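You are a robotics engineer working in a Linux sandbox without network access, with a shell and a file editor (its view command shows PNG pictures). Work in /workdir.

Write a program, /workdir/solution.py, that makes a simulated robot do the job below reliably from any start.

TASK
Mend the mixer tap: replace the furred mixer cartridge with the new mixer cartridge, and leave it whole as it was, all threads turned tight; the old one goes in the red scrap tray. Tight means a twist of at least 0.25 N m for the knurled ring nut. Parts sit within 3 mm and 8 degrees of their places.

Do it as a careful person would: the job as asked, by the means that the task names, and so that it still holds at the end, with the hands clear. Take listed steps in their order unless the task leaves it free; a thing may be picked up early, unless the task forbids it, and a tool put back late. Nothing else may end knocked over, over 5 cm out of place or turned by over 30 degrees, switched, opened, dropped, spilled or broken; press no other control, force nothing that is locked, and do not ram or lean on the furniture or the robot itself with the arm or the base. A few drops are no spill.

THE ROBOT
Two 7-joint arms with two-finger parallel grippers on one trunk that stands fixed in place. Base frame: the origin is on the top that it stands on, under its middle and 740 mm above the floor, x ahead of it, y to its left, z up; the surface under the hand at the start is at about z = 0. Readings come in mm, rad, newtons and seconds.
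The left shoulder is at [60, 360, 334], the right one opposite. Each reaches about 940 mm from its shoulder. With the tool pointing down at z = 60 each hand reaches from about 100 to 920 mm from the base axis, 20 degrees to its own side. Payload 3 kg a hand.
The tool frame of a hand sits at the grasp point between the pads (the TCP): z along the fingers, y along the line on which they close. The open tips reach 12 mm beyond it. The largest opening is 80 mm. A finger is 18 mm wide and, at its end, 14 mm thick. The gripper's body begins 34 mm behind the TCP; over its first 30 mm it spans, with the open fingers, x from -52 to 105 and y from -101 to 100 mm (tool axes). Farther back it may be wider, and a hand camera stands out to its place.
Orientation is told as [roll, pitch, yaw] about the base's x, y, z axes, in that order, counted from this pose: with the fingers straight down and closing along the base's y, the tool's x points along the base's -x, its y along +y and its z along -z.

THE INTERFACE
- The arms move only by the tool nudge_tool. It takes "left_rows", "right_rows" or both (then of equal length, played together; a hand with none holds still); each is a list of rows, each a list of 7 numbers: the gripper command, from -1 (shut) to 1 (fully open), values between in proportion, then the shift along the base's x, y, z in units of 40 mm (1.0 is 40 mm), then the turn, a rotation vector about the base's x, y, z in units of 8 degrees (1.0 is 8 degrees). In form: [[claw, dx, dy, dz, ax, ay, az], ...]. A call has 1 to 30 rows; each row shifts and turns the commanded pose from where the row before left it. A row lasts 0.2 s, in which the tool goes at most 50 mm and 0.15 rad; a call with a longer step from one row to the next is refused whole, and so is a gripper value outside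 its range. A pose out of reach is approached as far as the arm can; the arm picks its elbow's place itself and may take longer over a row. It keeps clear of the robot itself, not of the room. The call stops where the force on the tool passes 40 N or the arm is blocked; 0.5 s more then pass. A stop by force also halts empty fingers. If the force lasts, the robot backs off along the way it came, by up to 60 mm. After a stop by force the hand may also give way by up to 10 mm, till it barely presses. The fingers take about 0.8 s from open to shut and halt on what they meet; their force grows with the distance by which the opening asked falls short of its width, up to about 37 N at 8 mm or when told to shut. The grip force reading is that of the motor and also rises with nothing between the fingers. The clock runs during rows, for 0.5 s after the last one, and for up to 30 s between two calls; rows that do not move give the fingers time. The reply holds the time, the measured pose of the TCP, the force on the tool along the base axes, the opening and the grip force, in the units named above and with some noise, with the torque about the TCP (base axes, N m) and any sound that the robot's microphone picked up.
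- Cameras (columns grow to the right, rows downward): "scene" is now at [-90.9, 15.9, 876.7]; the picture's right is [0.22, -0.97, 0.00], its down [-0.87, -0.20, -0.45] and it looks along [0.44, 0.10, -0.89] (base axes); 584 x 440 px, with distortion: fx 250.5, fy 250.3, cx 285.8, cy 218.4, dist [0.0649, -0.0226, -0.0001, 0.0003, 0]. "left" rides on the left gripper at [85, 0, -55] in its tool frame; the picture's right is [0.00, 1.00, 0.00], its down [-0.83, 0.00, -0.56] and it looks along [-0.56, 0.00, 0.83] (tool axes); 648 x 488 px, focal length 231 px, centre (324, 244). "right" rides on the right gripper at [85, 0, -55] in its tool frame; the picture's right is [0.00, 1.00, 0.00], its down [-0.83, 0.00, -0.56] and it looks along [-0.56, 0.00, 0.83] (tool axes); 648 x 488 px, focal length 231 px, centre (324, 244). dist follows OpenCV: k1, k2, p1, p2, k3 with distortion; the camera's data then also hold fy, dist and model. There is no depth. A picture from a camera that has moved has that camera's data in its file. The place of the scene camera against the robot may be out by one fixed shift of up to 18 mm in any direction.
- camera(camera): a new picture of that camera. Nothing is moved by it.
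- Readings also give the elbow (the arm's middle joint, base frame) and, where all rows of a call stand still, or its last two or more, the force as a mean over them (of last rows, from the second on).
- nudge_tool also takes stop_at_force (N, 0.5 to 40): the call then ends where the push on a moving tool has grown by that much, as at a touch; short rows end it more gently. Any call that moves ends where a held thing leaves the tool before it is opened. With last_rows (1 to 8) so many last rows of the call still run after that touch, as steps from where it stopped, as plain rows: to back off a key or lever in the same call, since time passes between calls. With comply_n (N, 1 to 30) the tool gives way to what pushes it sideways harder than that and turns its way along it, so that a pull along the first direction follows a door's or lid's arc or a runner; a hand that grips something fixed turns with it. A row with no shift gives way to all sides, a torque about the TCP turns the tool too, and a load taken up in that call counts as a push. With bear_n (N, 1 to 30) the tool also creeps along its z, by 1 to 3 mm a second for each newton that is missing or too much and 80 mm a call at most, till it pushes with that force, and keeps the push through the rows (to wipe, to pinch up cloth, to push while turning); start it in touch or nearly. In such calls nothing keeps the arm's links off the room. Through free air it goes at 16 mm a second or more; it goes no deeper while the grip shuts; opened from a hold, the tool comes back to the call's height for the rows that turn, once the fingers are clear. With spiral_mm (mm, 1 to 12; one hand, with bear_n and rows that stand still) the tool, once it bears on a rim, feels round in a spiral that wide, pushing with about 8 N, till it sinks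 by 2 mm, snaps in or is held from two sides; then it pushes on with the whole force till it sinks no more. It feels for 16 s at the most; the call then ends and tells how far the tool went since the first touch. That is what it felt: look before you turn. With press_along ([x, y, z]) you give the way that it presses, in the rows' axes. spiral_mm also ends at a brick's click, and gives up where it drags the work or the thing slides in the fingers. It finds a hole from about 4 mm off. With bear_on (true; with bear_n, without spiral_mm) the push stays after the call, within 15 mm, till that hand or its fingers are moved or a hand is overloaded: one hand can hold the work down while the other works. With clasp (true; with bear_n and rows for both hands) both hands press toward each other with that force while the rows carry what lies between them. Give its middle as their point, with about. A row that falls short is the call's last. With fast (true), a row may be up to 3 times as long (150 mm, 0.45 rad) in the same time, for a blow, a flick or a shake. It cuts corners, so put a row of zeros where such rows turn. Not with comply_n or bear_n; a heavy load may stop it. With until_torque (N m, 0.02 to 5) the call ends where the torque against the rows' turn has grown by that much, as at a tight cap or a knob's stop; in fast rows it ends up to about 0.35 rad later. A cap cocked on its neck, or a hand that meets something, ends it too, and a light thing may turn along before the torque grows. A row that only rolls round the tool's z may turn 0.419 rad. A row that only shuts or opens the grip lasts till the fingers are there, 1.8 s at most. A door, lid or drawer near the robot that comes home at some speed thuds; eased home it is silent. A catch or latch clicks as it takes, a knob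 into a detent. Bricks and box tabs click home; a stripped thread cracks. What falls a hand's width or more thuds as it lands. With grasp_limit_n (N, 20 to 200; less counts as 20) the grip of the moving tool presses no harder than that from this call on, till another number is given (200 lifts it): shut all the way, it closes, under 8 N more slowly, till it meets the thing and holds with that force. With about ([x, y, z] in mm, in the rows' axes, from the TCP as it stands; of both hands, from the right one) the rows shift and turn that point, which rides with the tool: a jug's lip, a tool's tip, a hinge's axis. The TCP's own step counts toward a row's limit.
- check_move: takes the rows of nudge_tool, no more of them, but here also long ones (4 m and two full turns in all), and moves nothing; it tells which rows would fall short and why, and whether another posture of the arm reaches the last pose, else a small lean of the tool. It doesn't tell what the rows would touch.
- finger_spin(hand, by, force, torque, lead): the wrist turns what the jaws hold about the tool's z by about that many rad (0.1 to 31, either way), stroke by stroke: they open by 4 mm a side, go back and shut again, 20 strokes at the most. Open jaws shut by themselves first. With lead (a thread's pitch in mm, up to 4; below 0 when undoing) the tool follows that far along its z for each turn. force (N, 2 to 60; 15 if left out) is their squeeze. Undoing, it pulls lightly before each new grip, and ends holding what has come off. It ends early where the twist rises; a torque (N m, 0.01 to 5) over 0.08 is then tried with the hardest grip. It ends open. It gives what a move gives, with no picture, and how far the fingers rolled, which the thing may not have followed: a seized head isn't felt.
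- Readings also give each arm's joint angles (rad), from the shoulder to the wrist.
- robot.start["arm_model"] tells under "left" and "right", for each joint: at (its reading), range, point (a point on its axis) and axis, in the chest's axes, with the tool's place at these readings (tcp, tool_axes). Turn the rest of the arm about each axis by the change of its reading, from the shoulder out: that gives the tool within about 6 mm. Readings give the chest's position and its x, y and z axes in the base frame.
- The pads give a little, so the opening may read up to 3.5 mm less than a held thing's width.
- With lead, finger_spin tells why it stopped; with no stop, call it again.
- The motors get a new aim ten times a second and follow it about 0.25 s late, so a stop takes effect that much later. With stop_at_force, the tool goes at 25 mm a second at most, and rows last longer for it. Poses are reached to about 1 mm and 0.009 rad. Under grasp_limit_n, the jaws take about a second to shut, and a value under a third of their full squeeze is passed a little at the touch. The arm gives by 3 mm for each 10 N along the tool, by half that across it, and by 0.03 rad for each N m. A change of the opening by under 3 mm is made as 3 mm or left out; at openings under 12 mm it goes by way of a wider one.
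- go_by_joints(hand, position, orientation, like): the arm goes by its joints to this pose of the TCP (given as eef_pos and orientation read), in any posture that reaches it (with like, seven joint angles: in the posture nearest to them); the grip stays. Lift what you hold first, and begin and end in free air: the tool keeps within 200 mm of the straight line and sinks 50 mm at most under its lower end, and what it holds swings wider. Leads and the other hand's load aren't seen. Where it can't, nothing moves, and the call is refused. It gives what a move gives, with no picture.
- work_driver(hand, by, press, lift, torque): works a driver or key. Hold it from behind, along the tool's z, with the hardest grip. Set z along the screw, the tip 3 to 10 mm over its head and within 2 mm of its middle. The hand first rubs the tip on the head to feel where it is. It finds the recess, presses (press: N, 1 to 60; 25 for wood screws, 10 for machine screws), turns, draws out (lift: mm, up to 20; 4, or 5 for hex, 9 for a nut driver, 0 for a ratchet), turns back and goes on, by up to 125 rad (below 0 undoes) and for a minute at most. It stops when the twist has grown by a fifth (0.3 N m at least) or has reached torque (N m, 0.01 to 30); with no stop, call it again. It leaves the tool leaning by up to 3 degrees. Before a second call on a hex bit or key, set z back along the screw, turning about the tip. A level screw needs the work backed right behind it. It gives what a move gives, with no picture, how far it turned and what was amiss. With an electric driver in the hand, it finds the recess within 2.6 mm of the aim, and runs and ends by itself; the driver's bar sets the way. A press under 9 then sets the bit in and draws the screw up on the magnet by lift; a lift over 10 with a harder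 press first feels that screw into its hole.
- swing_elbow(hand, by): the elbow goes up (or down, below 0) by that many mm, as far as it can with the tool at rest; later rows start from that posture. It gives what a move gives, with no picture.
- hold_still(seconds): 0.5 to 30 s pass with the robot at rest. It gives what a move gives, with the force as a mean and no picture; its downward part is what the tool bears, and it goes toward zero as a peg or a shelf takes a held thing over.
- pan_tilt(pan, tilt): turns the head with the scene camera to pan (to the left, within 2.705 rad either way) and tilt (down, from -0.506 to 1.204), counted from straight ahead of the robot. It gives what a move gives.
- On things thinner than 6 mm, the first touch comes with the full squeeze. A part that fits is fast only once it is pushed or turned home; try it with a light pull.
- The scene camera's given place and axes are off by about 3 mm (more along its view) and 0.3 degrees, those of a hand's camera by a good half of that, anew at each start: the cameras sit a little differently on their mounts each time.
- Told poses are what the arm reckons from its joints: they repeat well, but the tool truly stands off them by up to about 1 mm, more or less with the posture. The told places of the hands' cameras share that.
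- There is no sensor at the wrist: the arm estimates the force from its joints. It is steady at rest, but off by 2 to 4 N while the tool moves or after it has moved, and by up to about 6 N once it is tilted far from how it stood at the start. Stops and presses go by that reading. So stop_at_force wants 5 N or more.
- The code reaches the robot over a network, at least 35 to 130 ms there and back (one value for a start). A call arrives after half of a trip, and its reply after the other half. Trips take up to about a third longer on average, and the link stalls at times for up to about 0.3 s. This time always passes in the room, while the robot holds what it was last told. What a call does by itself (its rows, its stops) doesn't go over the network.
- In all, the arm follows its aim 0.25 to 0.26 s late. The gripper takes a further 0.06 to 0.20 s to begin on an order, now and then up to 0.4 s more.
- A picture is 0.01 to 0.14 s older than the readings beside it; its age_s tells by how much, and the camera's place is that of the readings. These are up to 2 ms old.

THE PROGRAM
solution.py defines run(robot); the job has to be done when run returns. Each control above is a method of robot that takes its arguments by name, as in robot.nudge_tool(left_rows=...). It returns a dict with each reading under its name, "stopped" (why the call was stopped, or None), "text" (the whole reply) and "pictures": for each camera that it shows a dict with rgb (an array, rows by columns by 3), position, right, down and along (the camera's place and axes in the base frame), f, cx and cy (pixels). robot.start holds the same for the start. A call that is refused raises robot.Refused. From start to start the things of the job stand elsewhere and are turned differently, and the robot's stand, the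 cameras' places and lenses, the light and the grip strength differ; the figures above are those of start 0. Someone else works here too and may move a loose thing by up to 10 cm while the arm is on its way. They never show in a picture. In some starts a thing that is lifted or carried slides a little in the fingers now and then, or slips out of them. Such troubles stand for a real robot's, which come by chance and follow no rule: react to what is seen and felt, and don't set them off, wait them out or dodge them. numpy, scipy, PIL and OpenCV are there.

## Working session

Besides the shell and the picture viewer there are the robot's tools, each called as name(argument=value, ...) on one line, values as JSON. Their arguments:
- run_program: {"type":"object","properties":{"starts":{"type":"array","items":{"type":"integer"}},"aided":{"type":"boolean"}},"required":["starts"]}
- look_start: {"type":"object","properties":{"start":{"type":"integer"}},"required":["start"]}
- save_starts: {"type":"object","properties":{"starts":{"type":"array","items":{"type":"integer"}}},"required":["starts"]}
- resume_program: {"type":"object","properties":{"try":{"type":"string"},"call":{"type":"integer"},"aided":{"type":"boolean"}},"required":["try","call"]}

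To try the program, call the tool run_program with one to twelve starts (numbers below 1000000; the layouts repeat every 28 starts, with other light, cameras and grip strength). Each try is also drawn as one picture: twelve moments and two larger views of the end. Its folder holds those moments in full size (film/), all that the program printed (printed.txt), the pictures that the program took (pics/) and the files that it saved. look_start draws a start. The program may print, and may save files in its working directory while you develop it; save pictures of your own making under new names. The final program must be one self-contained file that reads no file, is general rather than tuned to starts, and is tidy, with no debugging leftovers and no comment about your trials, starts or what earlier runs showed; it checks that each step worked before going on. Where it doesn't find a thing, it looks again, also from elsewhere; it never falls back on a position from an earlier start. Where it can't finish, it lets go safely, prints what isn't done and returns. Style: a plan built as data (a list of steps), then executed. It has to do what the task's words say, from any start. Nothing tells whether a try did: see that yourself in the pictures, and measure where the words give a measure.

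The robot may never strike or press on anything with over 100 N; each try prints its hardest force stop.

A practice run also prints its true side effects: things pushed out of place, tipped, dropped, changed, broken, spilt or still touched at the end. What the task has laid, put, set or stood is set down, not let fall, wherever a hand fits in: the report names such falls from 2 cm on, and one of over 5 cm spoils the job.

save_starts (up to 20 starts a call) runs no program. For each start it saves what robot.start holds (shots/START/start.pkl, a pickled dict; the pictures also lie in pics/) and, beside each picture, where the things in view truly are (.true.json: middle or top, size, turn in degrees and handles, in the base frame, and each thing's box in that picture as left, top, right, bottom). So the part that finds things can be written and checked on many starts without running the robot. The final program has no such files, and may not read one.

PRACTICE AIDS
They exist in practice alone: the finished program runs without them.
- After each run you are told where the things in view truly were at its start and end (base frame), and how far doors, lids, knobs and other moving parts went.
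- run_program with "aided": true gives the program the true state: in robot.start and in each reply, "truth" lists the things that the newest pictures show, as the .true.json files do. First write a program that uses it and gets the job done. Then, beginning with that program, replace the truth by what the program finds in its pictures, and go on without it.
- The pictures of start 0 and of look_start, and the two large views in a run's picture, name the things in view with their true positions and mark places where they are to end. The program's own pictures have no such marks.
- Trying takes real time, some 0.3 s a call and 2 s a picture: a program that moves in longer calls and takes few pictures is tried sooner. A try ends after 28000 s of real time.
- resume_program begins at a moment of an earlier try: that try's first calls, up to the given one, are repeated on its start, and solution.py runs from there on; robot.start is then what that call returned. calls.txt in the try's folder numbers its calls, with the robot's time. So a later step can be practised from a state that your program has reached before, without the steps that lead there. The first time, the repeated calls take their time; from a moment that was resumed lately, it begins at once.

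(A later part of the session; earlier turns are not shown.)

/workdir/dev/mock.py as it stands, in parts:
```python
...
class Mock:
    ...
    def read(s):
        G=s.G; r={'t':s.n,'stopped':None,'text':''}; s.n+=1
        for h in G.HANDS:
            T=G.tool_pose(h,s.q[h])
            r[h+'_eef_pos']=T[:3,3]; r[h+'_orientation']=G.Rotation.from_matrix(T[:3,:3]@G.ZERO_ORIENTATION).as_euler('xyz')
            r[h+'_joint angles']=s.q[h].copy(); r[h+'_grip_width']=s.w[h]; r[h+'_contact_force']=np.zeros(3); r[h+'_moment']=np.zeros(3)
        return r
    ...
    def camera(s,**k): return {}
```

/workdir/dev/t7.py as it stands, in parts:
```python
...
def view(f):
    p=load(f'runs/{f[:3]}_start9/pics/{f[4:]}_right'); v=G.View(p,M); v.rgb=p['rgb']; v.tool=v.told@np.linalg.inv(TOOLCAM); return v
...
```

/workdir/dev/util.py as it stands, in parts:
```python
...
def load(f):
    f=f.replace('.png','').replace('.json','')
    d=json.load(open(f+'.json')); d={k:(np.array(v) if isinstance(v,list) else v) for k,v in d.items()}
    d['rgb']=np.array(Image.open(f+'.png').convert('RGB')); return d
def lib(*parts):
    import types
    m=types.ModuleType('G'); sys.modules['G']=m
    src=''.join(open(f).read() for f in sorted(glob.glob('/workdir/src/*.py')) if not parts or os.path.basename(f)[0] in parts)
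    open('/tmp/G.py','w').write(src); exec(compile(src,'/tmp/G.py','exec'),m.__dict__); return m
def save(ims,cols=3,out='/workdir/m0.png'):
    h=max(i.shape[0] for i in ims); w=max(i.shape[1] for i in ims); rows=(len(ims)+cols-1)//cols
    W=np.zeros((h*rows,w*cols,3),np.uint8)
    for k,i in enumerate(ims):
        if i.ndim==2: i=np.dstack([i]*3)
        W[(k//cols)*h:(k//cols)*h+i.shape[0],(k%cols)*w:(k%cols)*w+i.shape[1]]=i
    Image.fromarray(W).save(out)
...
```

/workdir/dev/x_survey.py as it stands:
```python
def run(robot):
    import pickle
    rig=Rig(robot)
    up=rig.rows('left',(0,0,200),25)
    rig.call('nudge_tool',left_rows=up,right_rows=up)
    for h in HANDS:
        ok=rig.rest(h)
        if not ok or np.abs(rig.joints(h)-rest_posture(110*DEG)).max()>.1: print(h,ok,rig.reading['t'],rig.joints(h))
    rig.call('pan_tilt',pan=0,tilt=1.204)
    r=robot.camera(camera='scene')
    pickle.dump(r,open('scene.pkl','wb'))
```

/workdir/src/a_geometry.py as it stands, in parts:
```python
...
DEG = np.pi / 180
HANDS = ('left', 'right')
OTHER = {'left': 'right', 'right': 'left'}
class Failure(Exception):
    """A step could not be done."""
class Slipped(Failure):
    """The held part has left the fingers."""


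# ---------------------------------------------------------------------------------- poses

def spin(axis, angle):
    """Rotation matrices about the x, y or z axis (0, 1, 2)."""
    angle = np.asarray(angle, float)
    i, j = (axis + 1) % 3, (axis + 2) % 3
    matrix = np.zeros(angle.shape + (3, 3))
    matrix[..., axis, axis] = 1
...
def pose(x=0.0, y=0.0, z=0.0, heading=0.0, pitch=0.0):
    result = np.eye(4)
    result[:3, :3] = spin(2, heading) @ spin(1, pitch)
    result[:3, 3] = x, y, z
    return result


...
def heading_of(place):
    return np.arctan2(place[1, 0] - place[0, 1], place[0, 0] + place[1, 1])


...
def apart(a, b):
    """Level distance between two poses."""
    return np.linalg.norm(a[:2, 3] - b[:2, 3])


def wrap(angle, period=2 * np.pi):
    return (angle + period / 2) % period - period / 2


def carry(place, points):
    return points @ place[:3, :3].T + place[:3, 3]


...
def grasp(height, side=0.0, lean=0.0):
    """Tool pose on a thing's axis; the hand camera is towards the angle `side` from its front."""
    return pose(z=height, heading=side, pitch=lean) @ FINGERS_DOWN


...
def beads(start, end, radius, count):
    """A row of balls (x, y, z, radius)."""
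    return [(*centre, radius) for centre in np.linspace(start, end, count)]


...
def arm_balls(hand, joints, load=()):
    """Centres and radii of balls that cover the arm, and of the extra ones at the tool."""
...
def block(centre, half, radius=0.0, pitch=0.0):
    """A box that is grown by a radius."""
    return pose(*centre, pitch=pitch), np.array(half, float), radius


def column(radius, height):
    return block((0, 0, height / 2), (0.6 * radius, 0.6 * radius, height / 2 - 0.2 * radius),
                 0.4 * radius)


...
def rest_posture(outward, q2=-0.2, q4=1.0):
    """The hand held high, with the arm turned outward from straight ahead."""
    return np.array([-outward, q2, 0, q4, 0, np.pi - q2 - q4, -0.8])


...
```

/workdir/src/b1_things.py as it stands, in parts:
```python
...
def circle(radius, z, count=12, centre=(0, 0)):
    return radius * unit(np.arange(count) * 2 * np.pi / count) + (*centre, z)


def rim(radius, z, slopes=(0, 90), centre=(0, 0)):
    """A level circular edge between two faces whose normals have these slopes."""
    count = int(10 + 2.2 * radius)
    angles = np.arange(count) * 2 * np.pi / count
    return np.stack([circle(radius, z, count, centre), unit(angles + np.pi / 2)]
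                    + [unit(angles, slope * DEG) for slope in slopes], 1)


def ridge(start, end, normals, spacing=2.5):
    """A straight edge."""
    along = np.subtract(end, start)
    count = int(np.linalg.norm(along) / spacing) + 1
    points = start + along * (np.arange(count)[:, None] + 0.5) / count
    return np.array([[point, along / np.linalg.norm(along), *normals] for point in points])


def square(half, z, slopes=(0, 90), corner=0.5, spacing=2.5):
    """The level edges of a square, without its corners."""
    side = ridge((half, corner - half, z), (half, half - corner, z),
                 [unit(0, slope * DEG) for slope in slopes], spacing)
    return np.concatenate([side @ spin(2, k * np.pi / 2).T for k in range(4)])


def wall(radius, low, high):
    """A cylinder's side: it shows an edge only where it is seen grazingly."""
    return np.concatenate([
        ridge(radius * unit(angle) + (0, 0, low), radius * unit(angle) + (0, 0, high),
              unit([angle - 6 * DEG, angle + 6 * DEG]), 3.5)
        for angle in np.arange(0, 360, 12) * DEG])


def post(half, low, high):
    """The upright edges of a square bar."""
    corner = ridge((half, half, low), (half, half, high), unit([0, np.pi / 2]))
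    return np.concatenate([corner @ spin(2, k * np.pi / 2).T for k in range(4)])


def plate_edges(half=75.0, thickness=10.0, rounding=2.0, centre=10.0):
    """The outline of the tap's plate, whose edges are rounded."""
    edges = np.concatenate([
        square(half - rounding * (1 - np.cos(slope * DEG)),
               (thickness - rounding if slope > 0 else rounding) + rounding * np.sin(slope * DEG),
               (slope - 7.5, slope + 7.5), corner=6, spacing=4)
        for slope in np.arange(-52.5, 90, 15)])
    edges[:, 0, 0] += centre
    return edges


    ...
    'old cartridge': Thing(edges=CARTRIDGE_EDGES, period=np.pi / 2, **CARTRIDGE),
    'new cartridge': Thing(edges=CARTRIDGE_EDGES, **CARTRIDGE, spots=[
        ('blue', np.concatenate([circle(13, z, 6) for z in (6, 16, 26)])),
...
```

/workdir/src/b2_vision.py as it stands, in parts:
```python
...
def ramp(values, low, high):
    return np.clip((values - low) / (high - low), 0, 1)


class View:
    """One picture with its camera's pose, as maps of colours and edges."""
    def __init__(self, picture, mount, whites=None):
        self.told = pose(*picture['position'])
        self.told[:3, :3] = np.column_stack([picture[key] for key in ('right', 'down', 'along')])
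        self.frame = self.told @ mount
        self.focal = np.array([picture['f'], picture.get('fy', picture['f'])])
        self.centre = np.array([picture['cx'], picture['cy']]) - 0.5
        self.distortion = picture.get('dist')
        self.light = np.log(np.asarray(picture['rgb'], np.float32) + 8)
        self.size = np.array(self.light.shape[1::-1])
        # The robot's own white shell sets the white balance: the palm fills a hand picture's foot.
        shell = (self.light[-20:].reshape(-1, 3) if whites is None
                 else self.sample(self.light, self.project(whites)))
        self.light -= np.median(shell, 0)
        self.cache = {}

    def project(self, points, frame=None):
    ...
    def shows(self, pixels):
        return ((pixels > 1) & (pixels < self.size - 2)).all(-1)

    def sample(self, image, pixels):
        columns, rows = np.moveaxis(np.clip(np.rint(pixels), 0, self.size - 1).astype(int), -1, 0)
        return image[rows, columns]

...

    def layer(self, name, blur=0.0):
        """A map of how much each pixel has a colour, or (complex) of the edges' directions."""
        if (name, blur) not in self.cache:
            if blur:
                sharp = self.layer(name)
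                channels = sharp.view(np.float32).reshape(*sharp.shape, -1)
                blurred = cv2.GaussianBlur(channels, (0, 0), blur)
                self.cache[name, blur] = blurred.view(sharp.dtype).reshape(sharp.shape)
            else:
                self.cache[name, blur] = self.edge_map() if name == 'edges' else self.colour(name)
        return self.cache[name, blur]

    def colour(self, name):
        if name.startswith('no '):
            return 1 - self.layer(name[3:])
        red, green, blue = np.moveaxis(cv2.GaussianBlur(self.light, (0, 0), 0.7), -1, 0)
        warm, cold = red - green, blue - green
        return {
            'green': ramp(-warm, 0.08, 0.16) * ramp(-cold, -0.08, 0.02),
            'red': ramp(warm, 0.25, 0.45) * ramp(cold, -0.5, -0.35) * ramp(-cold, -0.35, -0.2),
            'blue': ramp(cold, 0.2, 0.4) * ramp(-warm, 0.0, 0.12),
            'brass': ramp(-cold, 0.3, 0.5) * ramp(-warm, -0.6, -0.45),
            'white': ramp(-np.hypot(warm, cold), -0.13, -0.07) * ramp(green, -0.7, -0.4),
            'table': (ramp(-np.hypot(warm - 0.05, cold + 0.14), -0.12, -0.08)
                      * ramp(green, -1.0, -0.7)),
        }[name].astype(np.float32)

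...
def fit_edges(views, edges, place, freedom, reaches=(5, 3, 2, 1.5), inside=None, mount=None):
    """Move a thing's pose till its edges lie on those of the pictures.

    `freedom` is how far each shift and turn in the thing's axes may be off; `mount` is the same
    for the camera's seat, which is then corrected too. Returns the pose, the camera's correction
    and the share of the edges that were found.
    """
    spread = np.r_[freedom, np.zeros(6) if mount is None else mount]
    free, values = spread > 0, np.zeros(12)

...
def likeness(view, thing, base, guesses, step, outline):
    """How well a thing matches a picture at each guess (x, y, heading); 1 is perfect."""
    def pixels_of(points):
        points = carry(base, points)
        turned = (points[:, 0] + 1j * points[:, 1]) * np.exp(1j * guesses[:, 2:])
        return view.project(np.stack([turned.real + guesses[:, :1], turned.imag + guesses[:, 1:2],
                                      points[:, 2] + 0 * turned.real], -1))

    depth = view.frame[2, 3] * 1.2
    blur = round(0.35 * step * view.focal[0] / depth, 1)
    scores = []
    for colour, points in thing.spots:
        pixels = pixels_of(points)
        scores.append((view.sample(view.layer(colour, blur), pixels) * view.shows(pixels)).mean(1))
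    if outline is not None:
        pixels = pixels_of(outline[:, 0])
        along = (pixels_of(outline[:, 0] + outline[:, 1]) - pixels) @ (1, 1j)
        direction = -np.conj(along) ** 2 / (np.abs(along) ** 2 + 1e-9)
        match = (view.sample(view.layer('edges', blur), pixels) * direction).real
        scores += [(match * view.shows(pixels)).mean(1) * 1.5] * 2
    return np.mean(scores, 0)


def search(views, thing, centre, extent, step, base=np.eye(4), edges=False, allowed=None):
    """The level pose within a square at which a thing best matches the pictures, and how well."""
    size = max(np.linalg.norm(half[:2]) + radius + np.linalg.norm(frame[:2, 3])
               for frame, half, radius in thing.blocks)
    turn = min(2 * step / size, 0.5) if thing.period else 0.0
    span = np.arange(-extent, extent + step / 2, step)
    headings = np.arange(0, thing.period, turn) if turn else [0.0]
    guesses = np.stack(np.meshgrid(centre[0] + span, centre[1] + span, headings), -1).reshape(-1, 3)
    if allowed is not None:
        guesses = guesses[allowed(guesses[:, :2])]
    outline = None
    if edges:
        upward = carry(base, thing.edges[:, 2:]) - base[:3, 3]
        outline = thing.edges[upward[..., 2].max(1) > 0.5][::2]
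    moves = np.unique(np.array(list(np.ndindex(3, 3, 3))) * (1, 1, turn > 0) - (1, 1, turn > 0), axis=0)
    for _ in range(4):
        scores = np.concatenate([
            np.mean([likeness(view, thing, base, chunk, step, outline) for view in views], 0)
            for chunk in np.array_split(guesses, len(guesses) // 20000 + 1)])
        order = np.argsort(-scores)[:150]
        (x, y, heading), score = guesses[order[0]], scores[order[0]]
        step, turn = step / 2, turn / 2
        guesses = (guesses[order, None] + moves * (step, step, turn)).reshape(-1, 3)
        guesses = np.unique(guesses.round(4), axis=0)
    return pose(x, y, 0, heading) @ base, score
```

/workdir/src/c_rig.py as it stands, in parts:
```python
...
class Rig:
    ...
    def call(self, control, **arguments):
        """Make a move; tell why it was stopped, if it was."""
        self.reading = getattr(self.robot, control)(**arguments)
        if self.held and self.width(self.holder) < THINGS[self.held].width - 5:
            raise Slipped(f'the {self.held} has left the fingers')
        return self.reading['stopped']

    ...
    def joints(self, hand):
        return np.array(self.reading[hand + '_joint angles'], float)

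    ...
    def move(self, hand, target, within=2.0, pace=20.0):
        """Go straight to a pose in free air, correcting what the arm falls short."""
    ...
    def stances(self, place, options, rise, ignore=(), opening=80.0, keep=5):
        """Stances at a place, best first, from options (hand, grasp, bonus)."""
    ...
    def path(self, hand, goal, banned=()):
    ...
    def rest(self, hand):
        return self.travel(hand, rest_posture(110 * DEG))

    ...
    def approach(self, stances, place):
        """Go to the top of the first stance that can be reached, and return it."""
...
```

View /workdir/m0.png

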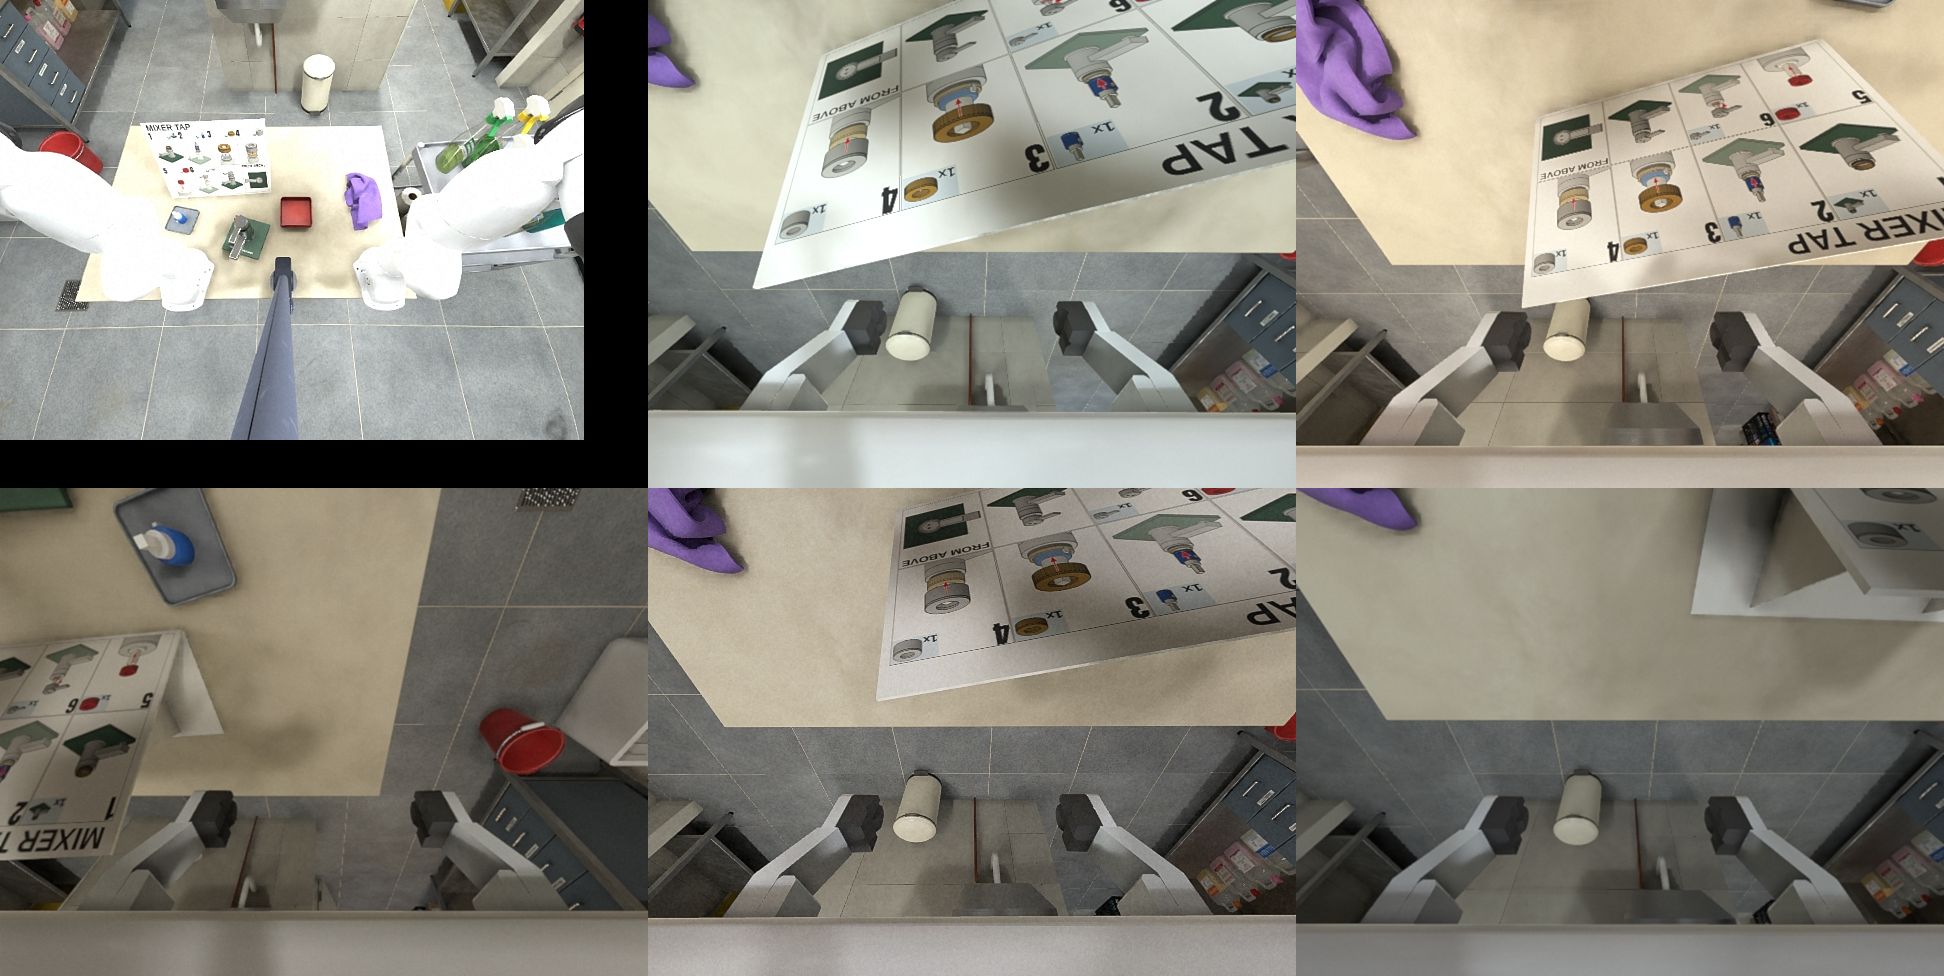

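```bash
cd /workdir && python3 - <<'E'
p='src/b1_things.py'; s=open(p).read()
s=s[:s.index('def plate_edges')]+'''def plate_edges(half=75.0, thickness=14.0, rounding=3.0, centre=10.0):
    """The outline of the tap's plate, whose edges are rounded."""
    edges = np.concatenate([
        square(half - rounding * (1 - np.cos(slope * DEG)),
               (thickness - rounding if slope > 0 else rounding) + rounding * np.sin(slope * DEG),
               (slope - 7.5, slope + 7.5), corner=6, spacing=4)
        for slope in np.arange(-52.5, 90, 15)])
    edges[:, 0, 0] += centre
    return edges


def grid(xs, ys, z):
    return np.array([(x, y, z) for x in xs for y in ys], float)


def on_leaflet(*places):
    """Points of the leaflet's face, given across from its middle and up from its lower edge."""
    return np.array([(95 - up * np.sin(30 * DEG), across, up * np.cos(30 * DEG))
                     for across, up in places])


@dataclass
class Thing:
    """What a thing takes up and looks like."""
    blocks: list
    spots: list  # (colour, points); 'no' before a colour means any other
    edges: list = ()
    period: float = 2 * np.pi  # the turn after which it looks the same; 0 if it is round
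    colour: str = None  # if given, only borders of this colour count as its edges
    grain: float = 5.0  # the step in which it is searched for

    def __post_init__(self):
        self.edges = np.concatenate(self.edges) if self.edges else None


@dataclass(kw_only=True)
class Part(Thing):
    """A part of the tap: also how it is held and how it goes on."""
    balls: list
    top: float  # its height on its axis
    width: float  # between the fingers
    grip_height: float
    sides: tuple = tuple(range(0, 360, 20))  # where the hand's camera may be, in degrees
    seat: float  # the height of its underside on the tap
    mouth: float  # the same where it first meets the tap
    push: float  # the force that takes it home


STEM_EDGES = [square(4.9, 79, spacing=1.5), post(4.9, 54, 78)]
CARTRIDGE = dict(
    blocks=[column(20, 42), column(8, 79)], balls=beads((0, 0, 16), (0, 0, 40), 23, 2),
    edges=STEM_EDGES + [rim(17.3, 0.7, (0, -90)), wall(17.5, 3, 35), rim(16.9, 38.1),
                        rim(12.2, 38.1, (0, -90)), wall(12, 40, 51), rim(12.1, 52.1)],
    period=np.pi / 2, top=79, width=9.6, grip_height=67, sides=(0, 90, 180, 270),
    seat=75, mouth=105, push=6)
LUG_ROOT = np.array([(17.5, y, z) for y in (-1, 1) for z in (27, 29, 31)])
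THINGS = {
    'tap': Thing(
        [block((10, 0, 7), (75, 75, 7)), column(28, 105), block((70, 0, 65), (50, 17, 18))],
        spots=[('green', grid(range(-55, 80, 22), (-64, -48, 48, 64), 14)),
               ('no green', np.concatenate([grid(range(-55, 80, 26), (-88, 88), 7),
                                            grid((-78, 98), range(-60, 61, 24), 7)])),
               ('no green', grid(range(40, 81, 10), (-6, 6), 75)),
               ('no table', grid(range(85, 116, 10), (-6, 6), 75))],
        edges=[plate_edges()], colour='green', grain=14),
    'scrap tray': Thing(
        [block((0, 0, 15), (65, 65, 15))],
        spots=[('red', square(55, 25, spacing=20)[:, 0]), ('red', circle(25, 4)),
               ('no red', square(78, 30, spacing=20)[:, 0])],
        period=np.pi / 2, grain=16),
    'leaflet': Thing(
        [block((19, 0, 132), (3, 210, 153), pitch=-30 * DEG),
         block((-76, 0, 120), (3, 210, 122), pitch=9 * DEG), block((-10, 0, 60), (50, 210, 60))],
        spots=[('green', on_leaflet((-160, 172), (-125, 183), (48, 40), (75, 52), (138, 92),
                                    (160, 93), (185, 92), (138, 42), (160, 41), (185, 42))),
               ('red', on_leaflet((-153, 77), (-117, 128))),
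               ('brass', on_leaflet((35, 203), (65, 203))),
               ('white', on_leaflet((30, 290), (100, 290), (170, 290), (-185, 230), (-118, 225),
                                    (-80, 215), (-12, 215), (112, 225), (115, 170), (-190, 85),
                                    (-118, 80), (-15, 80), (15, 120), (88, 110), (150, 15)))],
        grain=20),
    'old cartridge': Part(
        spots=[('no table', np.concatenate([circle(10, z, 6) for z in (8, 25, 42)]))], **CARTRIDGE),
    'new cartridge': Part(
        spots=[('blue', np.concatenate([circle(13, z, 6) for z in (6, 16, 26)])),
               ('no blue', circle(32, 18))], **CARTRIDGE),
    'nut': Part(
        [column(25, 18)], balls=[(0, 0, 12, 26)],
        spots=[('brass', circle(19, 17.5)), ('no brass', circle(38, 9))],
        edges=[rim(23.7, 17.5), rim(13.15, 17.5, (180, 90)), rim(24.1, 0.5, (0, -90)),
               wall(24.3, 2, 15)],
        period=0, top=17.5, width=48.2, grip_height=19, seat=99, mouth=114, push=4),
    'shroud': Part(
        [column(28, 31)], balls=[(0, 0, 16, 31)], spots=[],
        edges=[rim(27.4, 31), rim(13.4, 31, (180, 90)), rim(27.5, 0.5, (0, -90)), wall(27.5, 2, 29)],
        period=0, top=31, width=54.6, grip_height=29.5, seat=93, mouth=117, push=22),
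    'ring': Part(
        [column(12, 10)], balls=[(0, 0, 5, 14)],
        spots=[('red', circle(9.5, 10)), ('no red', circle(21, 5))],
        edges=[rim(11.9, 10), square(5.3, 10, (180, 90), spacing=1.5), rim(11.9, 0, (0, -90)),
               wall(12, 1, 9)],
        period=np.pi / 2, grain=4, top=10, width=22.8, grip_height=13, seat=127, mouth=154, push=22),
    'lever': Part(
        [column(24, 30), block((50, 0, 26), (30, 11, 10))],
        balls=[(0, 0, 15, 27), (45, 0, 23, 14), (70, 0, 29, 14)],
        spots=[('no table', grid(range(30, 76, 9), (-5, 5), 28))],
        edges=[rim(21, 27.8, (45, 90)), rim(24, 24.8, (0, 45)), wall(24, 2, 23)]
        + [rim(2.8, 27.8, centre=(-4, y)) for y in (-8, 8)]
        + [ridge((27, y, 20.5), (76, y, 31), [(0, np.sign(y), 0), (0, 0, 1)]) for y in (-11, 11)],
        top=28, width=47.6, grip_height=19, sides=(0, 25, 45, 135, 155, 180, 205, 225, 315, 335),
        seat=132, mouth=154, push=10),
}
'''
open(p,'w').write(s)

p='src/b2_vision.py'; s=open(p).read()
s=s.replace("""        self.size = np.array(self.light.shape[1::-1])
""","""        self.size = np.array(self.light.shape[1::-1])
        self.glare = np.median(picture['rgb'], -1) > 248
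""")
s=s.replace("""            'table': (ramp(-np.hypot(warm - 0.05, cold + 0.14), -0.12, -0.08)
                      * ramp(green, -1.0, -0.7)),""","""            'table': np.maximum(ramp(-np.hypot(warm - 0.05, cold + 0.14), -0.12, -0.08)
                                * ramp(green, -1.0, -0.7), self.glare),""")
s=s.replace('''    def layer(self, name, blur=0.0):''','''    def in_sight(self, points, blocks):
        """Which points are in the picture and not behind one of the blocks."""
        hidden = np.zeros(self.glare.shape, np.uint8)
        for frame, half, radius in blocks:
            corners = carry(frame, (np.array(list(np.ndindex(2, 2, 2))) * 2 - 1) * (half + radius))
            cv2.fillConvexPoly(hidden, cv2.convexHull(self.project(corners).astype(np.int32)), 1)
        pixels = self.project(points)
        return self.shows(pixels) & (self.sample(hidden, pixels) == 0)

    def has(self, colour, points):
        return self.sample(self.layer(colour), self.project(points))

    def layer(self, name, blur=0.0):''')
s=s[:s.index('def search(')]+'''def search(views, thing, near, extent, sweep, edges=False, allowed=None):
    """The pose at which a thing best matches the pictures, and how well it does.

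    It is looked for within a square round the pose `near`, and turned by up to `sweep` either way.
    """
    size = max(np.linalg.norm(half[:2]) + radius + np.linalg.norm(frame[:2, 3])
               for frame, half, radius in thing.blocks)
    step = thing.grain * (1 if edges or thing.grain > 10 else 2)
    turn = min(2 * step / size, 0.5) if sweep else 0.0
    span = np.arange(-extent, extent + step / 2, step)
    headings = np.arange(turn / 2 - sweep, sweep, turn) if turn else [0.0]
    guesses = np.stack(np.meshgrid(near[0, 3] + span, near[1, 3] + span, headings), -1).reshape(-1, 3)
    if allowed is not None:
        guesses = guesses[allowed(guesses[:, :2])]
    base, outline = pose(*-near[:2, 3]) @ near, None
    if edges:
        outline = thing.edges[(thing.edges[:, 2:] @ base[2, :3]).max(1) > 0.5]
        outline = outline[::len(outline) // 50 + 1]
    moves = np.unique((np.array(list(np.ndindex(3, 3, 3))) - 1) * (1, 1, turn > 0), axis=0)
    for _ in range(4):
        scores = np.concatenate([
            np.mean([likeness(view, thing, base, chunk, step, outline) for view in views], 0)
            for chunk in np.array_split(guesses, len(guesses) // 20000 + 1)])
        order = np.argsort(-scores)[:150]
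        (x, y, heading), score = guesses[order[0]], scores[order[0]]
        step, turn = step / 2, turn / 2
        guesses = (guesses[order, None] + moves * (step, step, turn)).reshape(-1, 3)
        guesses = np.unique(guesses.round(4), axis=0)
    return pose(x, y, 0, heading) @ base, score
'''
open(p,'w').write(s)
E
cat > src/d_bench.py <<'E'


# ---------------------------------------------------------------------- keeping track of things

CELL = 10.0
CELLS = np.stack(np.meshgrid(np.arange(-500, 900, CELL), np.arange(-750, 750, CELL), 0,
                             indexing='ij'), -1)[:, :, 0]
WHITE_SHELL = np.array([(60.0, y, z) for y in (-360, 360) for z in range(120, 321, 40)])
LOOKOUTS = [('right', pose(620, -150, 480)), ('left', pose(620, 150, 480)),
            ('right', pose(380, -100, 480, np.pi)), ('left', pose(380, 100, 480, np.pi)),
            ('right', pose(250, -100, 520, -0.5)), ('left', pose(250, 100, 520, 0.5))]
LEAST_LIKENESS, LEAST_FIT = 0.7, 0.35
MOUNT_PLAY = (2, 2, 2, 0.004, 0.004, 0.004)


class Bench(Rig):
    """The rig with its cameras: where things are, and which parts are on the tap."""

    def __init__(self, robot):
        super().__init__(robot)
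        self.mounts = {camera: np.eye(4) for camera in ('scene', *HANDS)}
        self.mounted = []
        self.table_top = self.bare = None

    def look(self, camera):
        picture = self.robot.camera(camera=camera)['pictures'][camera]
        return View(picture, self.mounts[camera], WHITE_SHELL if camera == 'scene' else None)

    def overview(self):
        """A picture from the head with both arms out of the way."""
        for hand in HANDS + HANDS:
            self.rest(hand)
        self.call('pan_tilt', pan=0.0, tilt=1.204)
        return self.look('scene')

    def lookouts(self):
        """Pictures from the hands, one place high over the table after the other."""
        for hand, place in LOOKOUTS:
            options = [(hand, grasp(0, side * DEG), -abs(side) / 2) for side in (0, -30, 30)]
            try:
                self.approach(self.stances(place, options, 20), place)
            except Failure:
                continue
            yield self.look(hand)

    def map_table(self, view):
        """Note the table top's outline and how far its bare part reaches round each cell."""
        arms = [block(centre, (0, 0, 0), 0.85 * radius) for hand in HANDS
                for centres, radii in [arm_balls(hand, self.joints(hand))]
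                for centre, radius in zip(centres[0], radii)]
        bare = (view.has('table', CELLS) > 0.5) & view.in_sight(CELLS, arms)
        bare = cv2.morphologyEx(bare.astype(np.uint8), cv2.MORPH_CLOSE, np.ones((2, 2)))
        bare = cv2.morphologyEx(bare, cv2.MORPH_OPEN, np.ones((5, 5)))
        patches = cv2.connectedComponents(bare)[1]
        bare &= np.isin(patches, patches[np.linalg.norm(CELLS, axis=-1) < 400])
        if not bare.any():
            raise Failure('the table is not to be seen')
        outline = cv2.convexHull(cv2.findNonZero(bare))
        self.table_top = cv2.fillConvexPoly(np.zeros_like(bare), outline, 1)
        self.bare = cv2.distanceTransform(bare, cv2.DIST_L2, 5) * CELL

    @staticmethod
    def cells(table, points):
        index = np.rint((points[:, :2] - CELLS[0, 0, :2]) / CELL).astype(int)
        return table[tuple(np.clip(index, 0, np.array(table.shape) - 1).T)]

    def spot(self, name, view):
        """Look for a thing all over the table; tell whether it was found."""
        thing = THINGS[name]
        place, score = search([view], thing, pose(200, 0, 4 * isinstance(thing, Part)), 640,
                              0 if isinstance(thing, Part) else thing.period / 2,
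                              allowed=lambda points: self.cells(self.table_top, points) > 0)
        if score > LEAST_LIKENESS:
            self.put_at(name, place)
        return score > LEAST_LIKENESS

    def put_at(self, name, place):
        """Note a thing's pose; the tap takes its parts along."""
        if name == 'tap':
            for part in self.mounted:
                self.at[part] = place @ np.linalg.inv(self.at['tap']) @ self.at[part]
        self.at[name] = place

    def sight(self, name, views, extent=130):
        """Measure a thing anew from a hand's pictures; tell how far it was from where it should be."""
        thing, believed = THINGS[name], self.at[name]
        part = isinstance(thing, Part)
        starts = [believed]
        if extent:
            sweep = np.pi / 4 if name == 'tap' else thing.period / 2
            place, score = search(views, thing, believed, extent, sweep, edges=part)
            starts.append(place)
        if thing.edges is None:
            quality = score - LEAST_LIKENESS + LEAST_FIT
        else:
            freedom = (5, 5, 1.5 * part, 0, 0, 0.15 * (thing.period > 0))
            fits = [fit_edges(views, thing.edges, start, freedom, (7, 4, 2, 1.5), thing.colour)
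                    for start in starts]
            place, _, quality = fits[int(fits[-1][2] > fits[0][2] + 0.03) * -1]
        if quality < LEAST_FIT:
            raise Lost(name)
        self.put_at(name, place)
        return apart(place, believed) + 60 * abs(wrap(heading_of(place) - heading_of(believed)))

    def sight_held(self, view):
        """Measure how the held part sits in the fingers."""
        part, tool = THINGS[self.held], self.tool(self.holder)
        believed = tool @ self.in_hand
        turn = 0.1 * (part.period > 0)
        place, _, quality = fit_edges([view], part.edges, believed, (2, 2, 2, 0, 0, turn))
        if quality > LEAST_FIT:
            self.in_hand = np.linalg.inv(tool) @ place

    def sight_stem(self, view):
        """Measure how the cartridge's stem is turned in the tap."""
        name = self.mounted[0]
        place, _, quality = fit_edges([view], np.concatenate(STEM_EDGES), self.at[name],
                                      (1, 1, 1, 0, 0, 0.08), (3, 2, 1.5))
        if quality > LEAST_FIT:
            self.at[name] = self.at[name] @ pose(
                heading=heading_of(place) - heading_of(self.at[name]))

    def look_round(self, hand, limit=56 * DEG):
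        """Pictures with the hand turned about the upright as far as it goes, either way."""
        start = self.tool(hand)
        ends = self.sweep(hand, self.joints(hand), limit, (), self.joints(OTHER[hand]))[0]
        views = []
        for angle in (*ends, 0):
            target = pose(heading=angle) @ start
            target[:3, 3] = start[:3, 3]
            self.move(hand, target)
            views.append(self.look(hand))
        return views

    def find_lug(self, views):
        """Turn the new cartridge's pose, known but for quarter turns, so that its lug is in front."""
        places = [self.at['new cartridge'] @ pose(heading=k * np.pi / 2) for k in range(4)]
        signs = []
        for place in places:
            eyes = [carry(np.linalg.inv(place), view.frame[:3, 3]) - LUG_ROOT[0] for view in views]
            seen = [view.has('no blue', carry(place, LUG_ROOT)).mean() for view, eye in zip(views, eyes)
                    if eye[0] > 0.15 * np.linalg.norm(eye)]
            signs.append(np.mean(seen) if seen else 0.5)
        second, first = np.sort(signs)[-2:]
        if first < 0.5 or first - second < 0.25:
            raise Failure('the lug of the new cartridge is not to be seen')
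        self.at['new cartridge'] = places[np.argmax(signs)]
E
python3 - <<'E'
p='/workdir/src/a_geometry.py'; s=open(p).read()
s=s.replace('''    """The held part has left the fingers."""
''','''    """The held part has left the fingers."""


class Lost(Failure):
    """A thing is not where it was expected."""

    def __init__(self, name):
        super().__init__(f'the {name} is not to be seen')
        self.name = name
''')
open(p,'w').write(s)
E
cat > dev/truth.py <<'E'
import numpy as np, json, pickle, glob
NAMES={'mixer tap':('tap',27.5),'tap lever':('lever',28),'chrome shroud':('shroud',0),'stop ring':('ring',0),'knurled ring nut':('nut',0),
 'new mixer cartridge':('new cartridge',1.5),'furred mixer cartridge':('old cartridge',1.5),'red scrap tray':('scrap tray',0),'leaflet':('leaflet',0),'grey spares tray':('grey tray',0)}
def poses(things):
    out={}
    for t in things:
        if t['name'] in NAMES:
            n,off=NAMES[t['name']]; a=np.radians(t['yaw']-90); c=t.get('centre') or t['top']
            z=t['foot_top_z'][0] if 'foot_top_z' in t else 0
            if n=='lever' and t.get('tilt',0)<6: z=c[2]-18
            out[n]=np.array([c[0]-off*np.cos(a),c[1]-off*np.sin(a),z,a,t.get('tilt',0)])
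    return out
def start_truth(s):
    s%=28; T=[]
    for c in ('scene','left','right'): T+=json.load(open(f'/workdir/shots/{s}/pics/000_{c}.true.json'))['things']
    T+=pickle.load(open(f'/workdir/data/scene{s}.pkl','rb'))['truth']
    return poses(T)
E
cat > dev/t11.py <<'E'
import sys,time; sys.path.insert(0,'dev')
from util import *; from truth import *; from mock import Mock
G=lib('a','b','c','d')
np.set_printoptions(precision=0,suppress=True,linewidth=200)
maps=[]
S=G.search; sc=[]
def srch(*a,**k):
    r=S(*a,**k); sc.append(r); return r
G.search=srch
for s in range(28):
    m=Mock(G,s); b=G.Bench(m)
    for h in G.HANDS: m.q[h]=G.rest_posture(110*G.DEG) if s>9 else G.rest_posture(110*G.DEG,0,.9)
    b.reading=m.read()
    r=pickle.load(open(f'data/scene{s}.pkl','rb')); v=G.View(r['pictures']['scene'],np.eye(4),G.WHITE_SHELL); T=start_truth(s)
    t=time.time(); b.map_table(v); out=[]
    for n in ('tap','scrap tray','new cartridge','leaflet'):
        b.spot(n,v); P,q=sc[-1]
        e=np.r_[P[:2,3]-T[n][:2],np.degrees(G.wrap(G.heading_of(P)-T[n][3],G.THINGS[n].period))] if n in T else np.r_[P[:2,3],np.degrees(G.heading_of(P))]
        out.append(f'{n[:3]} {e} {q:.2f}')
    print(s,' | '.join(out),round(time.time()-t,1))
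    maps.append(cv2.resize(np.dstack([b.table_top*100,np.minimum(b.bare*2.5,255),(b.bare>55)*255]).astype('u1')[::-1,::-1],None,fx=1.7,fy=1.7))
save(maps,7)
E
python3 dev/t11.py
```

```text
0 tap [16. -6. -4.] 0.97 | scr [11. -6.  2.] 1.00 | new [  2. -18.  -1.] 0.85 | lea [ 6. -3.  0.] 0.99 3.9
1 tap [ -5.  -5. -12.] 0.89 | scr [-20.  -6.   7.] 1.00 | new [-17. -16. -10.] 0.86 | lea [-16.  -8.   0.] 1.00 2.7
2 tap [14. -0. -0.] 0.97 | scr [ 4. -4. -1.] 1.00 | new [  5. -13.   2.] 0.87 | lea [ 6. -2.  1.] 1.00 2.8
3 tap [10. -0. -1.] 0.94 | scr [ 9.  2. -1.] 1.00 | new [  3. -11.   7.] 0.85 | lea [12. -2. -2.] 0.98 2.9
4 tap [-10.  15.   0.] 0.91 | scr [-4.  8.  5.] 1.00 | new [ 0. 17. 42.] 0.71 | lea [-178.   80.  -40.] 0.87 4.2
5 tap [24. -2. -2.] 0.96 | scr [15. -5. -2.] 1.00 | new [ 13. -15.   1.] 0.84 | lea [18. -3. -1.] 0.99 4.2
6 tap [11.  1. -0.] 0.95 | scr [ 4. -8.  4.] 1.00 | new [ 7. -9. -6.] 0.87 | lea [10. -6. -1.] 1.00 4.9
7 tap [-1.  2. -1.] 0.92 | scr [-10.  -5.   3.] 1.00 | new [-14. -10. -11.] 0.83 | lea [-10.   0.  -0.] 0.99 4.5
8 tap [-8.  1. -1.] 0.99 | scr [-21.   7.   1.] 1.00 | new [-18.  -5. -23.] 0.84 | lea [-14.   3.   0.] 1.00 3.5
9 tap [  7. -12.  10.] 0.91 | scr [-10. -12.   1.] 1.00 | new [ -7. -19. -11.] 0.75 | lea [ -2. -12.  -0.] 0.97 3.8
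10 tap [ 4. 11. -0.] 0.95 | scr [-14.   9.   0.] 1.00 | new [-14.  -1. -24.] 0.77 | lea [-13.   6.  -0.] 0.96 3.5
11 tap [4. 0. 5.] 0.93 | scr [ 5. -4.  0.] 1.00 | new [  8.  -4. -45.] 0.69 | lea [-170.   75.  -42.] 0.61 3.5
12 tap [18. -3.  3.] 0.96 | scr [ 9. -5.  3.] 1.00 | new [  3. -12. -15.] 0.72 | lea [10. -8.  0.] 0.99 3.4
13 tap [15. 10. -7.] 0.97 | scr [2. 7. 5.] 1.00 | new [ 6.  4. 20.] 0.88 | lea [10.  6. -1.] 0.98 3.9
14 tap [-14.  11.  -2.] 0.87 | scr [-20.  14.  -3.] 1.00 | new [-21.   4.  13.] 0.88 | lea [-16.  11.   2.] 0.99 3.1
15 tap [ -4. -10.  -4.] 0.97 | scr [-11.  -4.  -2.] 1.00 | new [-16. -24.  -1.] 0.83 | lea [-11.  -8.   1.] 0.97 2.1
16 tap [-4. 18.  0.] 0.99 | scr [-7.  7.  2.] 1.00 | new [-13.   3.  -1.] 0.89 | lea [-2. 18. -0.] 1.00 3.1
17 tap [ 27.  -3. 178.] 0.92 | scr [-7. -9. -0.] 1.00 | new [ -5.   4. -14.] 0.83 | lea [440.  25. 168.] 0.47 3.1
18 tap [-26.  28. 168.] 0.87 | scr [-4. -6. -4.] 1.00 | new [  2.   7. -33.] 0.73 | lea [-158.   75.  -44.] 0.74 3.1
19 tap [  9. -11.  -0.] 0.98 | scr [ 1. -7. -2.] 1.00 | new [  0. -18.  28.] 0.87 | lea [  6. -11.  -0.] 0.99 4.3
20 tap [ 15.   5. -17.] 0.86 | scr [-10.   9.  -1.] 1.00 | new [ -9.   3. -31.] 0.78 | lea [-4. 10.  1.] 0.96 4.7
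21 tap [-11.   6.   3.] 0.90 | scr [-19.   0.  -1.] 1.00 | new [-15.  -6.   8.] 0.91 | lea [-12.   4.  -0.] 0.98 3.6
22 tap [  29.  -14. -177.] 0.96 | scr [  6. -12.  -1.] 1.00 | new [ 7. -2.  9.] 0.88 | lea [ 290.  158. -154.] 0.44 3.9
23 tap [ 7. 13. -2.] 0.93 | scr [-3.  9.  6.] 1.00 | new [ 1.  5. 15.] 0.89 | lea [ 6. 14.  0.] 1.00 4.0
24 tap [-10.  -3.   3.] 0.89 | scr [-13.  -4.   0.] 1.00 | new [-13.  -9.  26.] 0.88 | lea [-6. -5. -1.] 0.99 5.4
25 tap [ 3. -4. -2.] 0.98 | scr [-4. -5. -1.] 1.00 | new [ -3. -10.   2.] 0.84 | lea [ 2. -4. -0.] 0.98 5.5
26 tap [8. 9. 2.] 0.94 | scr [2. 0. 0.] 1.00 | new [-0. -4.  1.] 0.89 | lea [2. 4. 1.] 1.00 4.0
27 tap [  3. -15.  11.] 0.88 | scr [-13. -13.   2.] 1.00 | new [-17. -23.   8.] 0.79 | lea [ -8. -12.   1.] 0.92 4.0
```

View /workdir/m0.png

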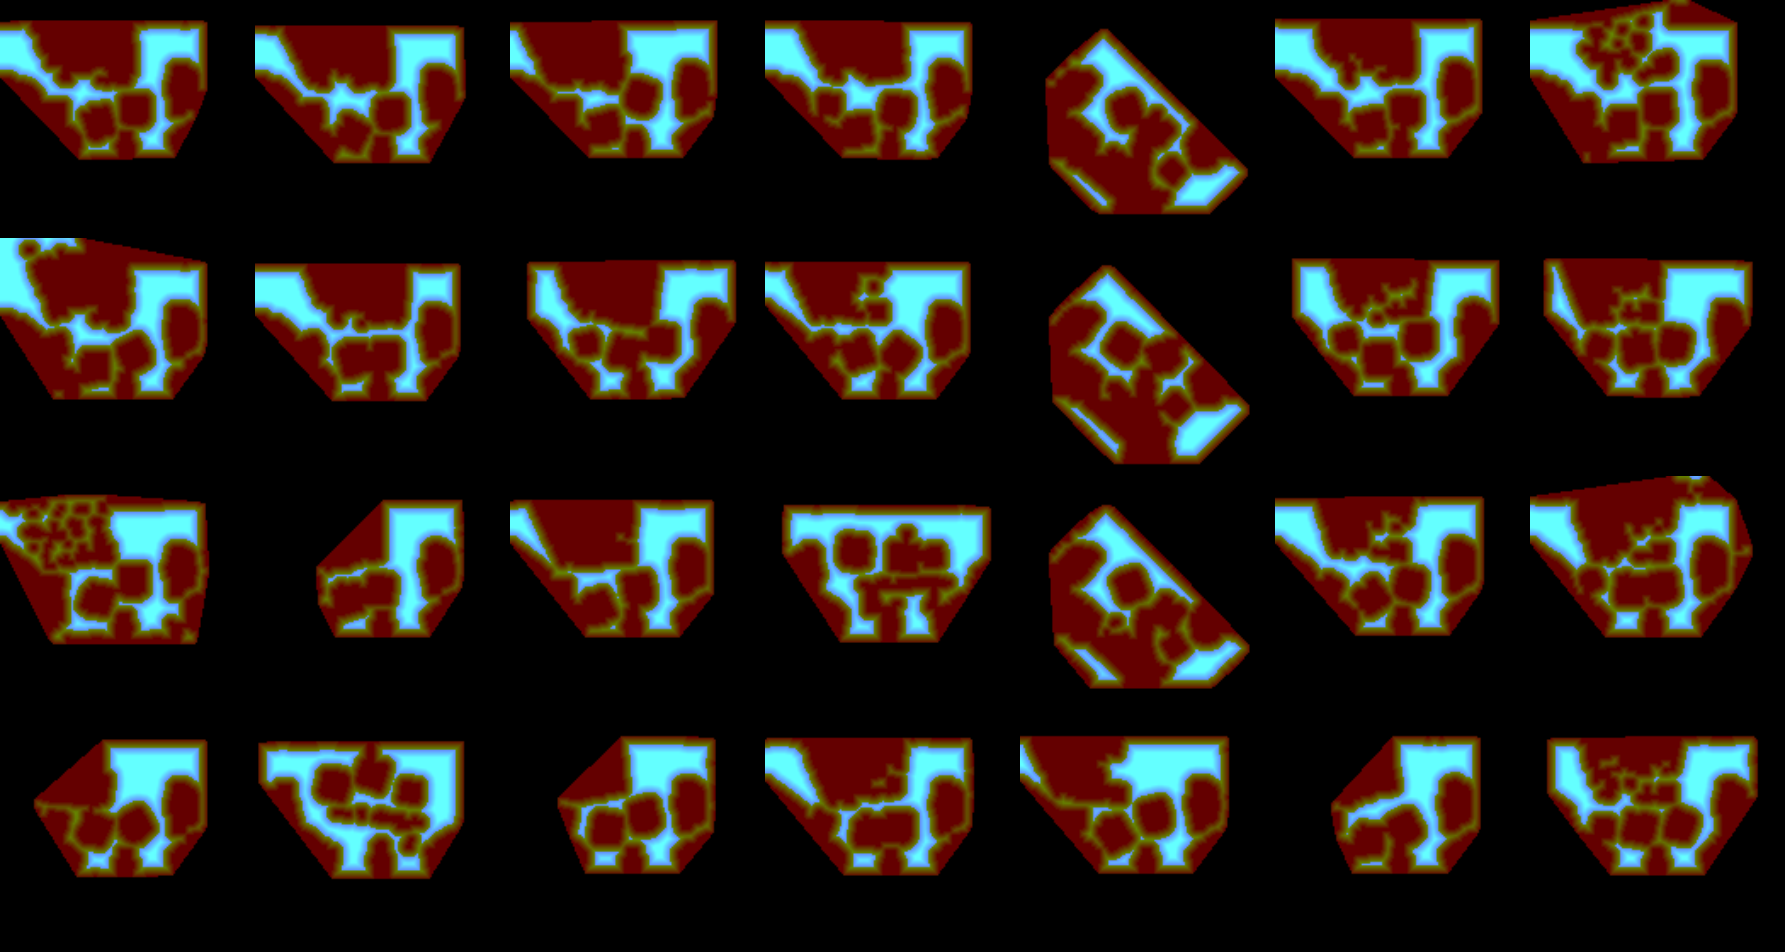

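```bash
cd /workdir && python3 - <<'E'
p='src/d_bench.py'; s=open(p).read()
s=s.replace("patches[np.linalg.norm(CELLS, axis=-1) < 400])","patches[np.linalg.norm(CELLS, axis=-1) < 650])")
s=s.replace("""        self.table_top = cv2.fillConvexPoly(np.zeros_like(bare), outline, 1)
""","""        self.table_top = cv2.dilate(cv2.fillConvexPoly(np.zeros_like(bare), outline, 1), np.ones((9, 9)))
""")
open(p,'w').write(s)
E
cat > dev/t12.py <<'E'
import sys,time; sys.path.insert(0,'dev')
from util import *; from truth import *; from mock import Mock
G=lib('a','b','c','d')
np.set_printoptions(precision=2,suppress=True,linewidth=200)
c=G.THINGS['new cartridge']; base=c.spots
V={'now':base,
 'b':[('blue',np.concatenate([G.circle(11,z,6) for z in (5,12,19)])),('no blue',G.circle(32,18)),('no blue',np.concatenate([G.circle(3,z,3) for z in (62,70,78)]))],
 'c':[('blue',np.concatenate([G.circle(11,z,6) for z in (5,12,19)])),('blue',np.concatenate([G.circle(14,z,6) for z in (5,12,19)])),('no blue',G.circle(34,18))]}
R={k:[] for k in list(V)+['tap','scrap tray']}
for s in range(28):
    m=Mock(G,s); b=G.Bench(m)
    for h in G.HANDS: m.q[h]=G.rest_posture(110*G.DEG) if s>9 else G.rest_posture(110*G.DEG,0,.9)
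    b.reading=m.read()
    r=pickle.load(open(f'data/scene{s}.pkl','rb')); v=G.View(r['pictures']['scene'],np.eye(4),G.WHITE_SHELL); T=start_truth(s); b.map_table(v)
    for k in R:
        n=k if k in G.THINGS else 'new cartridge'
        if k in V: c.spots=V[k]
        th=G.THINGS[n]; rad=70 if k in V else 150
        R[k].append([G.search([v],th,G.pose(200,0,4*(k in V)),640,0 if k in V else th.period/2,allowed=lambda p:(b.cells(b.table_top,p)>0)&((np.linalg.norm(p-T[n][:2],axis=1)<rad)==t))[1] for t in (True,False)])
for k,a in R.items(): a=np.array(a); print(k,'true',np.sort(a[:,0])[:6],'false',np.sort(a[:,1])[-6:])
E
python3 dev/t12.py
```

```text
now true [0.69 0.71 0.72 0.73 0.75 0.77] false [0.53 0.54 0.54 0.54 0.55 0.55]
b true [0.82 0.84 0.84 0.85 0.89 0.89] false [0.7  0.7  0.7  0.71 0.71 0.71]
c true [0.58 0.62 0.63 0.64 0.69 0.69] false [0.38 0.39 0.39 0.39 0.4  0.4 ]
tap true [0.86 0.87 0.87 0.88 0.89 0.89] false [0.82 0.82 0.82 0.82 0.83 0.83]
scrap tray true [1. 1. 1. 1. 1. 1.] false [0.46 0.46 0.47 0.47 0.47 0.47]
```

```bash
cd /workdir && python3 - <<'E'
p='src/b2_vision.py'; s=open(p).read()
s=s.replace("""        scores += [(match * view.shows(pixels)).mean(1) * 1.5] * 2
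    return np.mean(scores, 0)""","""        scores += [np.maximum((match * view.shows(pixels)).mean(1) * 1.5, 0)] * 2
    return np.prod(np.add(scores, 0.05) / 1.05, 0) ** (1 / len(scores))""")
open(p,'w').write(s)
p='dev/t12.py'; s=open(p).read()
s=s.replace("['tap','scrap tray']}","['tap','scrap tray','leaflet']}").replace("T=start_truth(s);","T=start_truth(s); T.setdefault('leaflet',np.array((-170,75) if s in (4,11,18) else (190,0)));")
open(p,'w').write(s)
E
python3 dev/t12.py
```

```text
now true [0.64 0.66 0.69 0.7  0.73 0.75] false [0.33 0.35 0.36 0.36 0.37 0.38]
b true [0.78 0.81 0.81 0.83 0.88 0.88] false [0.51 0.51 0.52 0.54 0.55 0.55]
c true [0.55 0.59 0.61 0.62 0.67 0.68] false [0.24 0.25 0.25 0.26 0.28 0.28]
tap true [0.85 0.86 0.86 0.87 0.88 0.89] false [0.75 0.76 0.76 0.78 0.78 0.78]
scrap tray true [1. 1. 1. 1. 1. 1.] false [0.34 0.34 0.34 0.35 0.35 0.35]
leaflet true [0.18 0.2  0.48 0.73 0.87 0.92] false [0.36 0.37 0.4  0.41 0.42 0.46]
```

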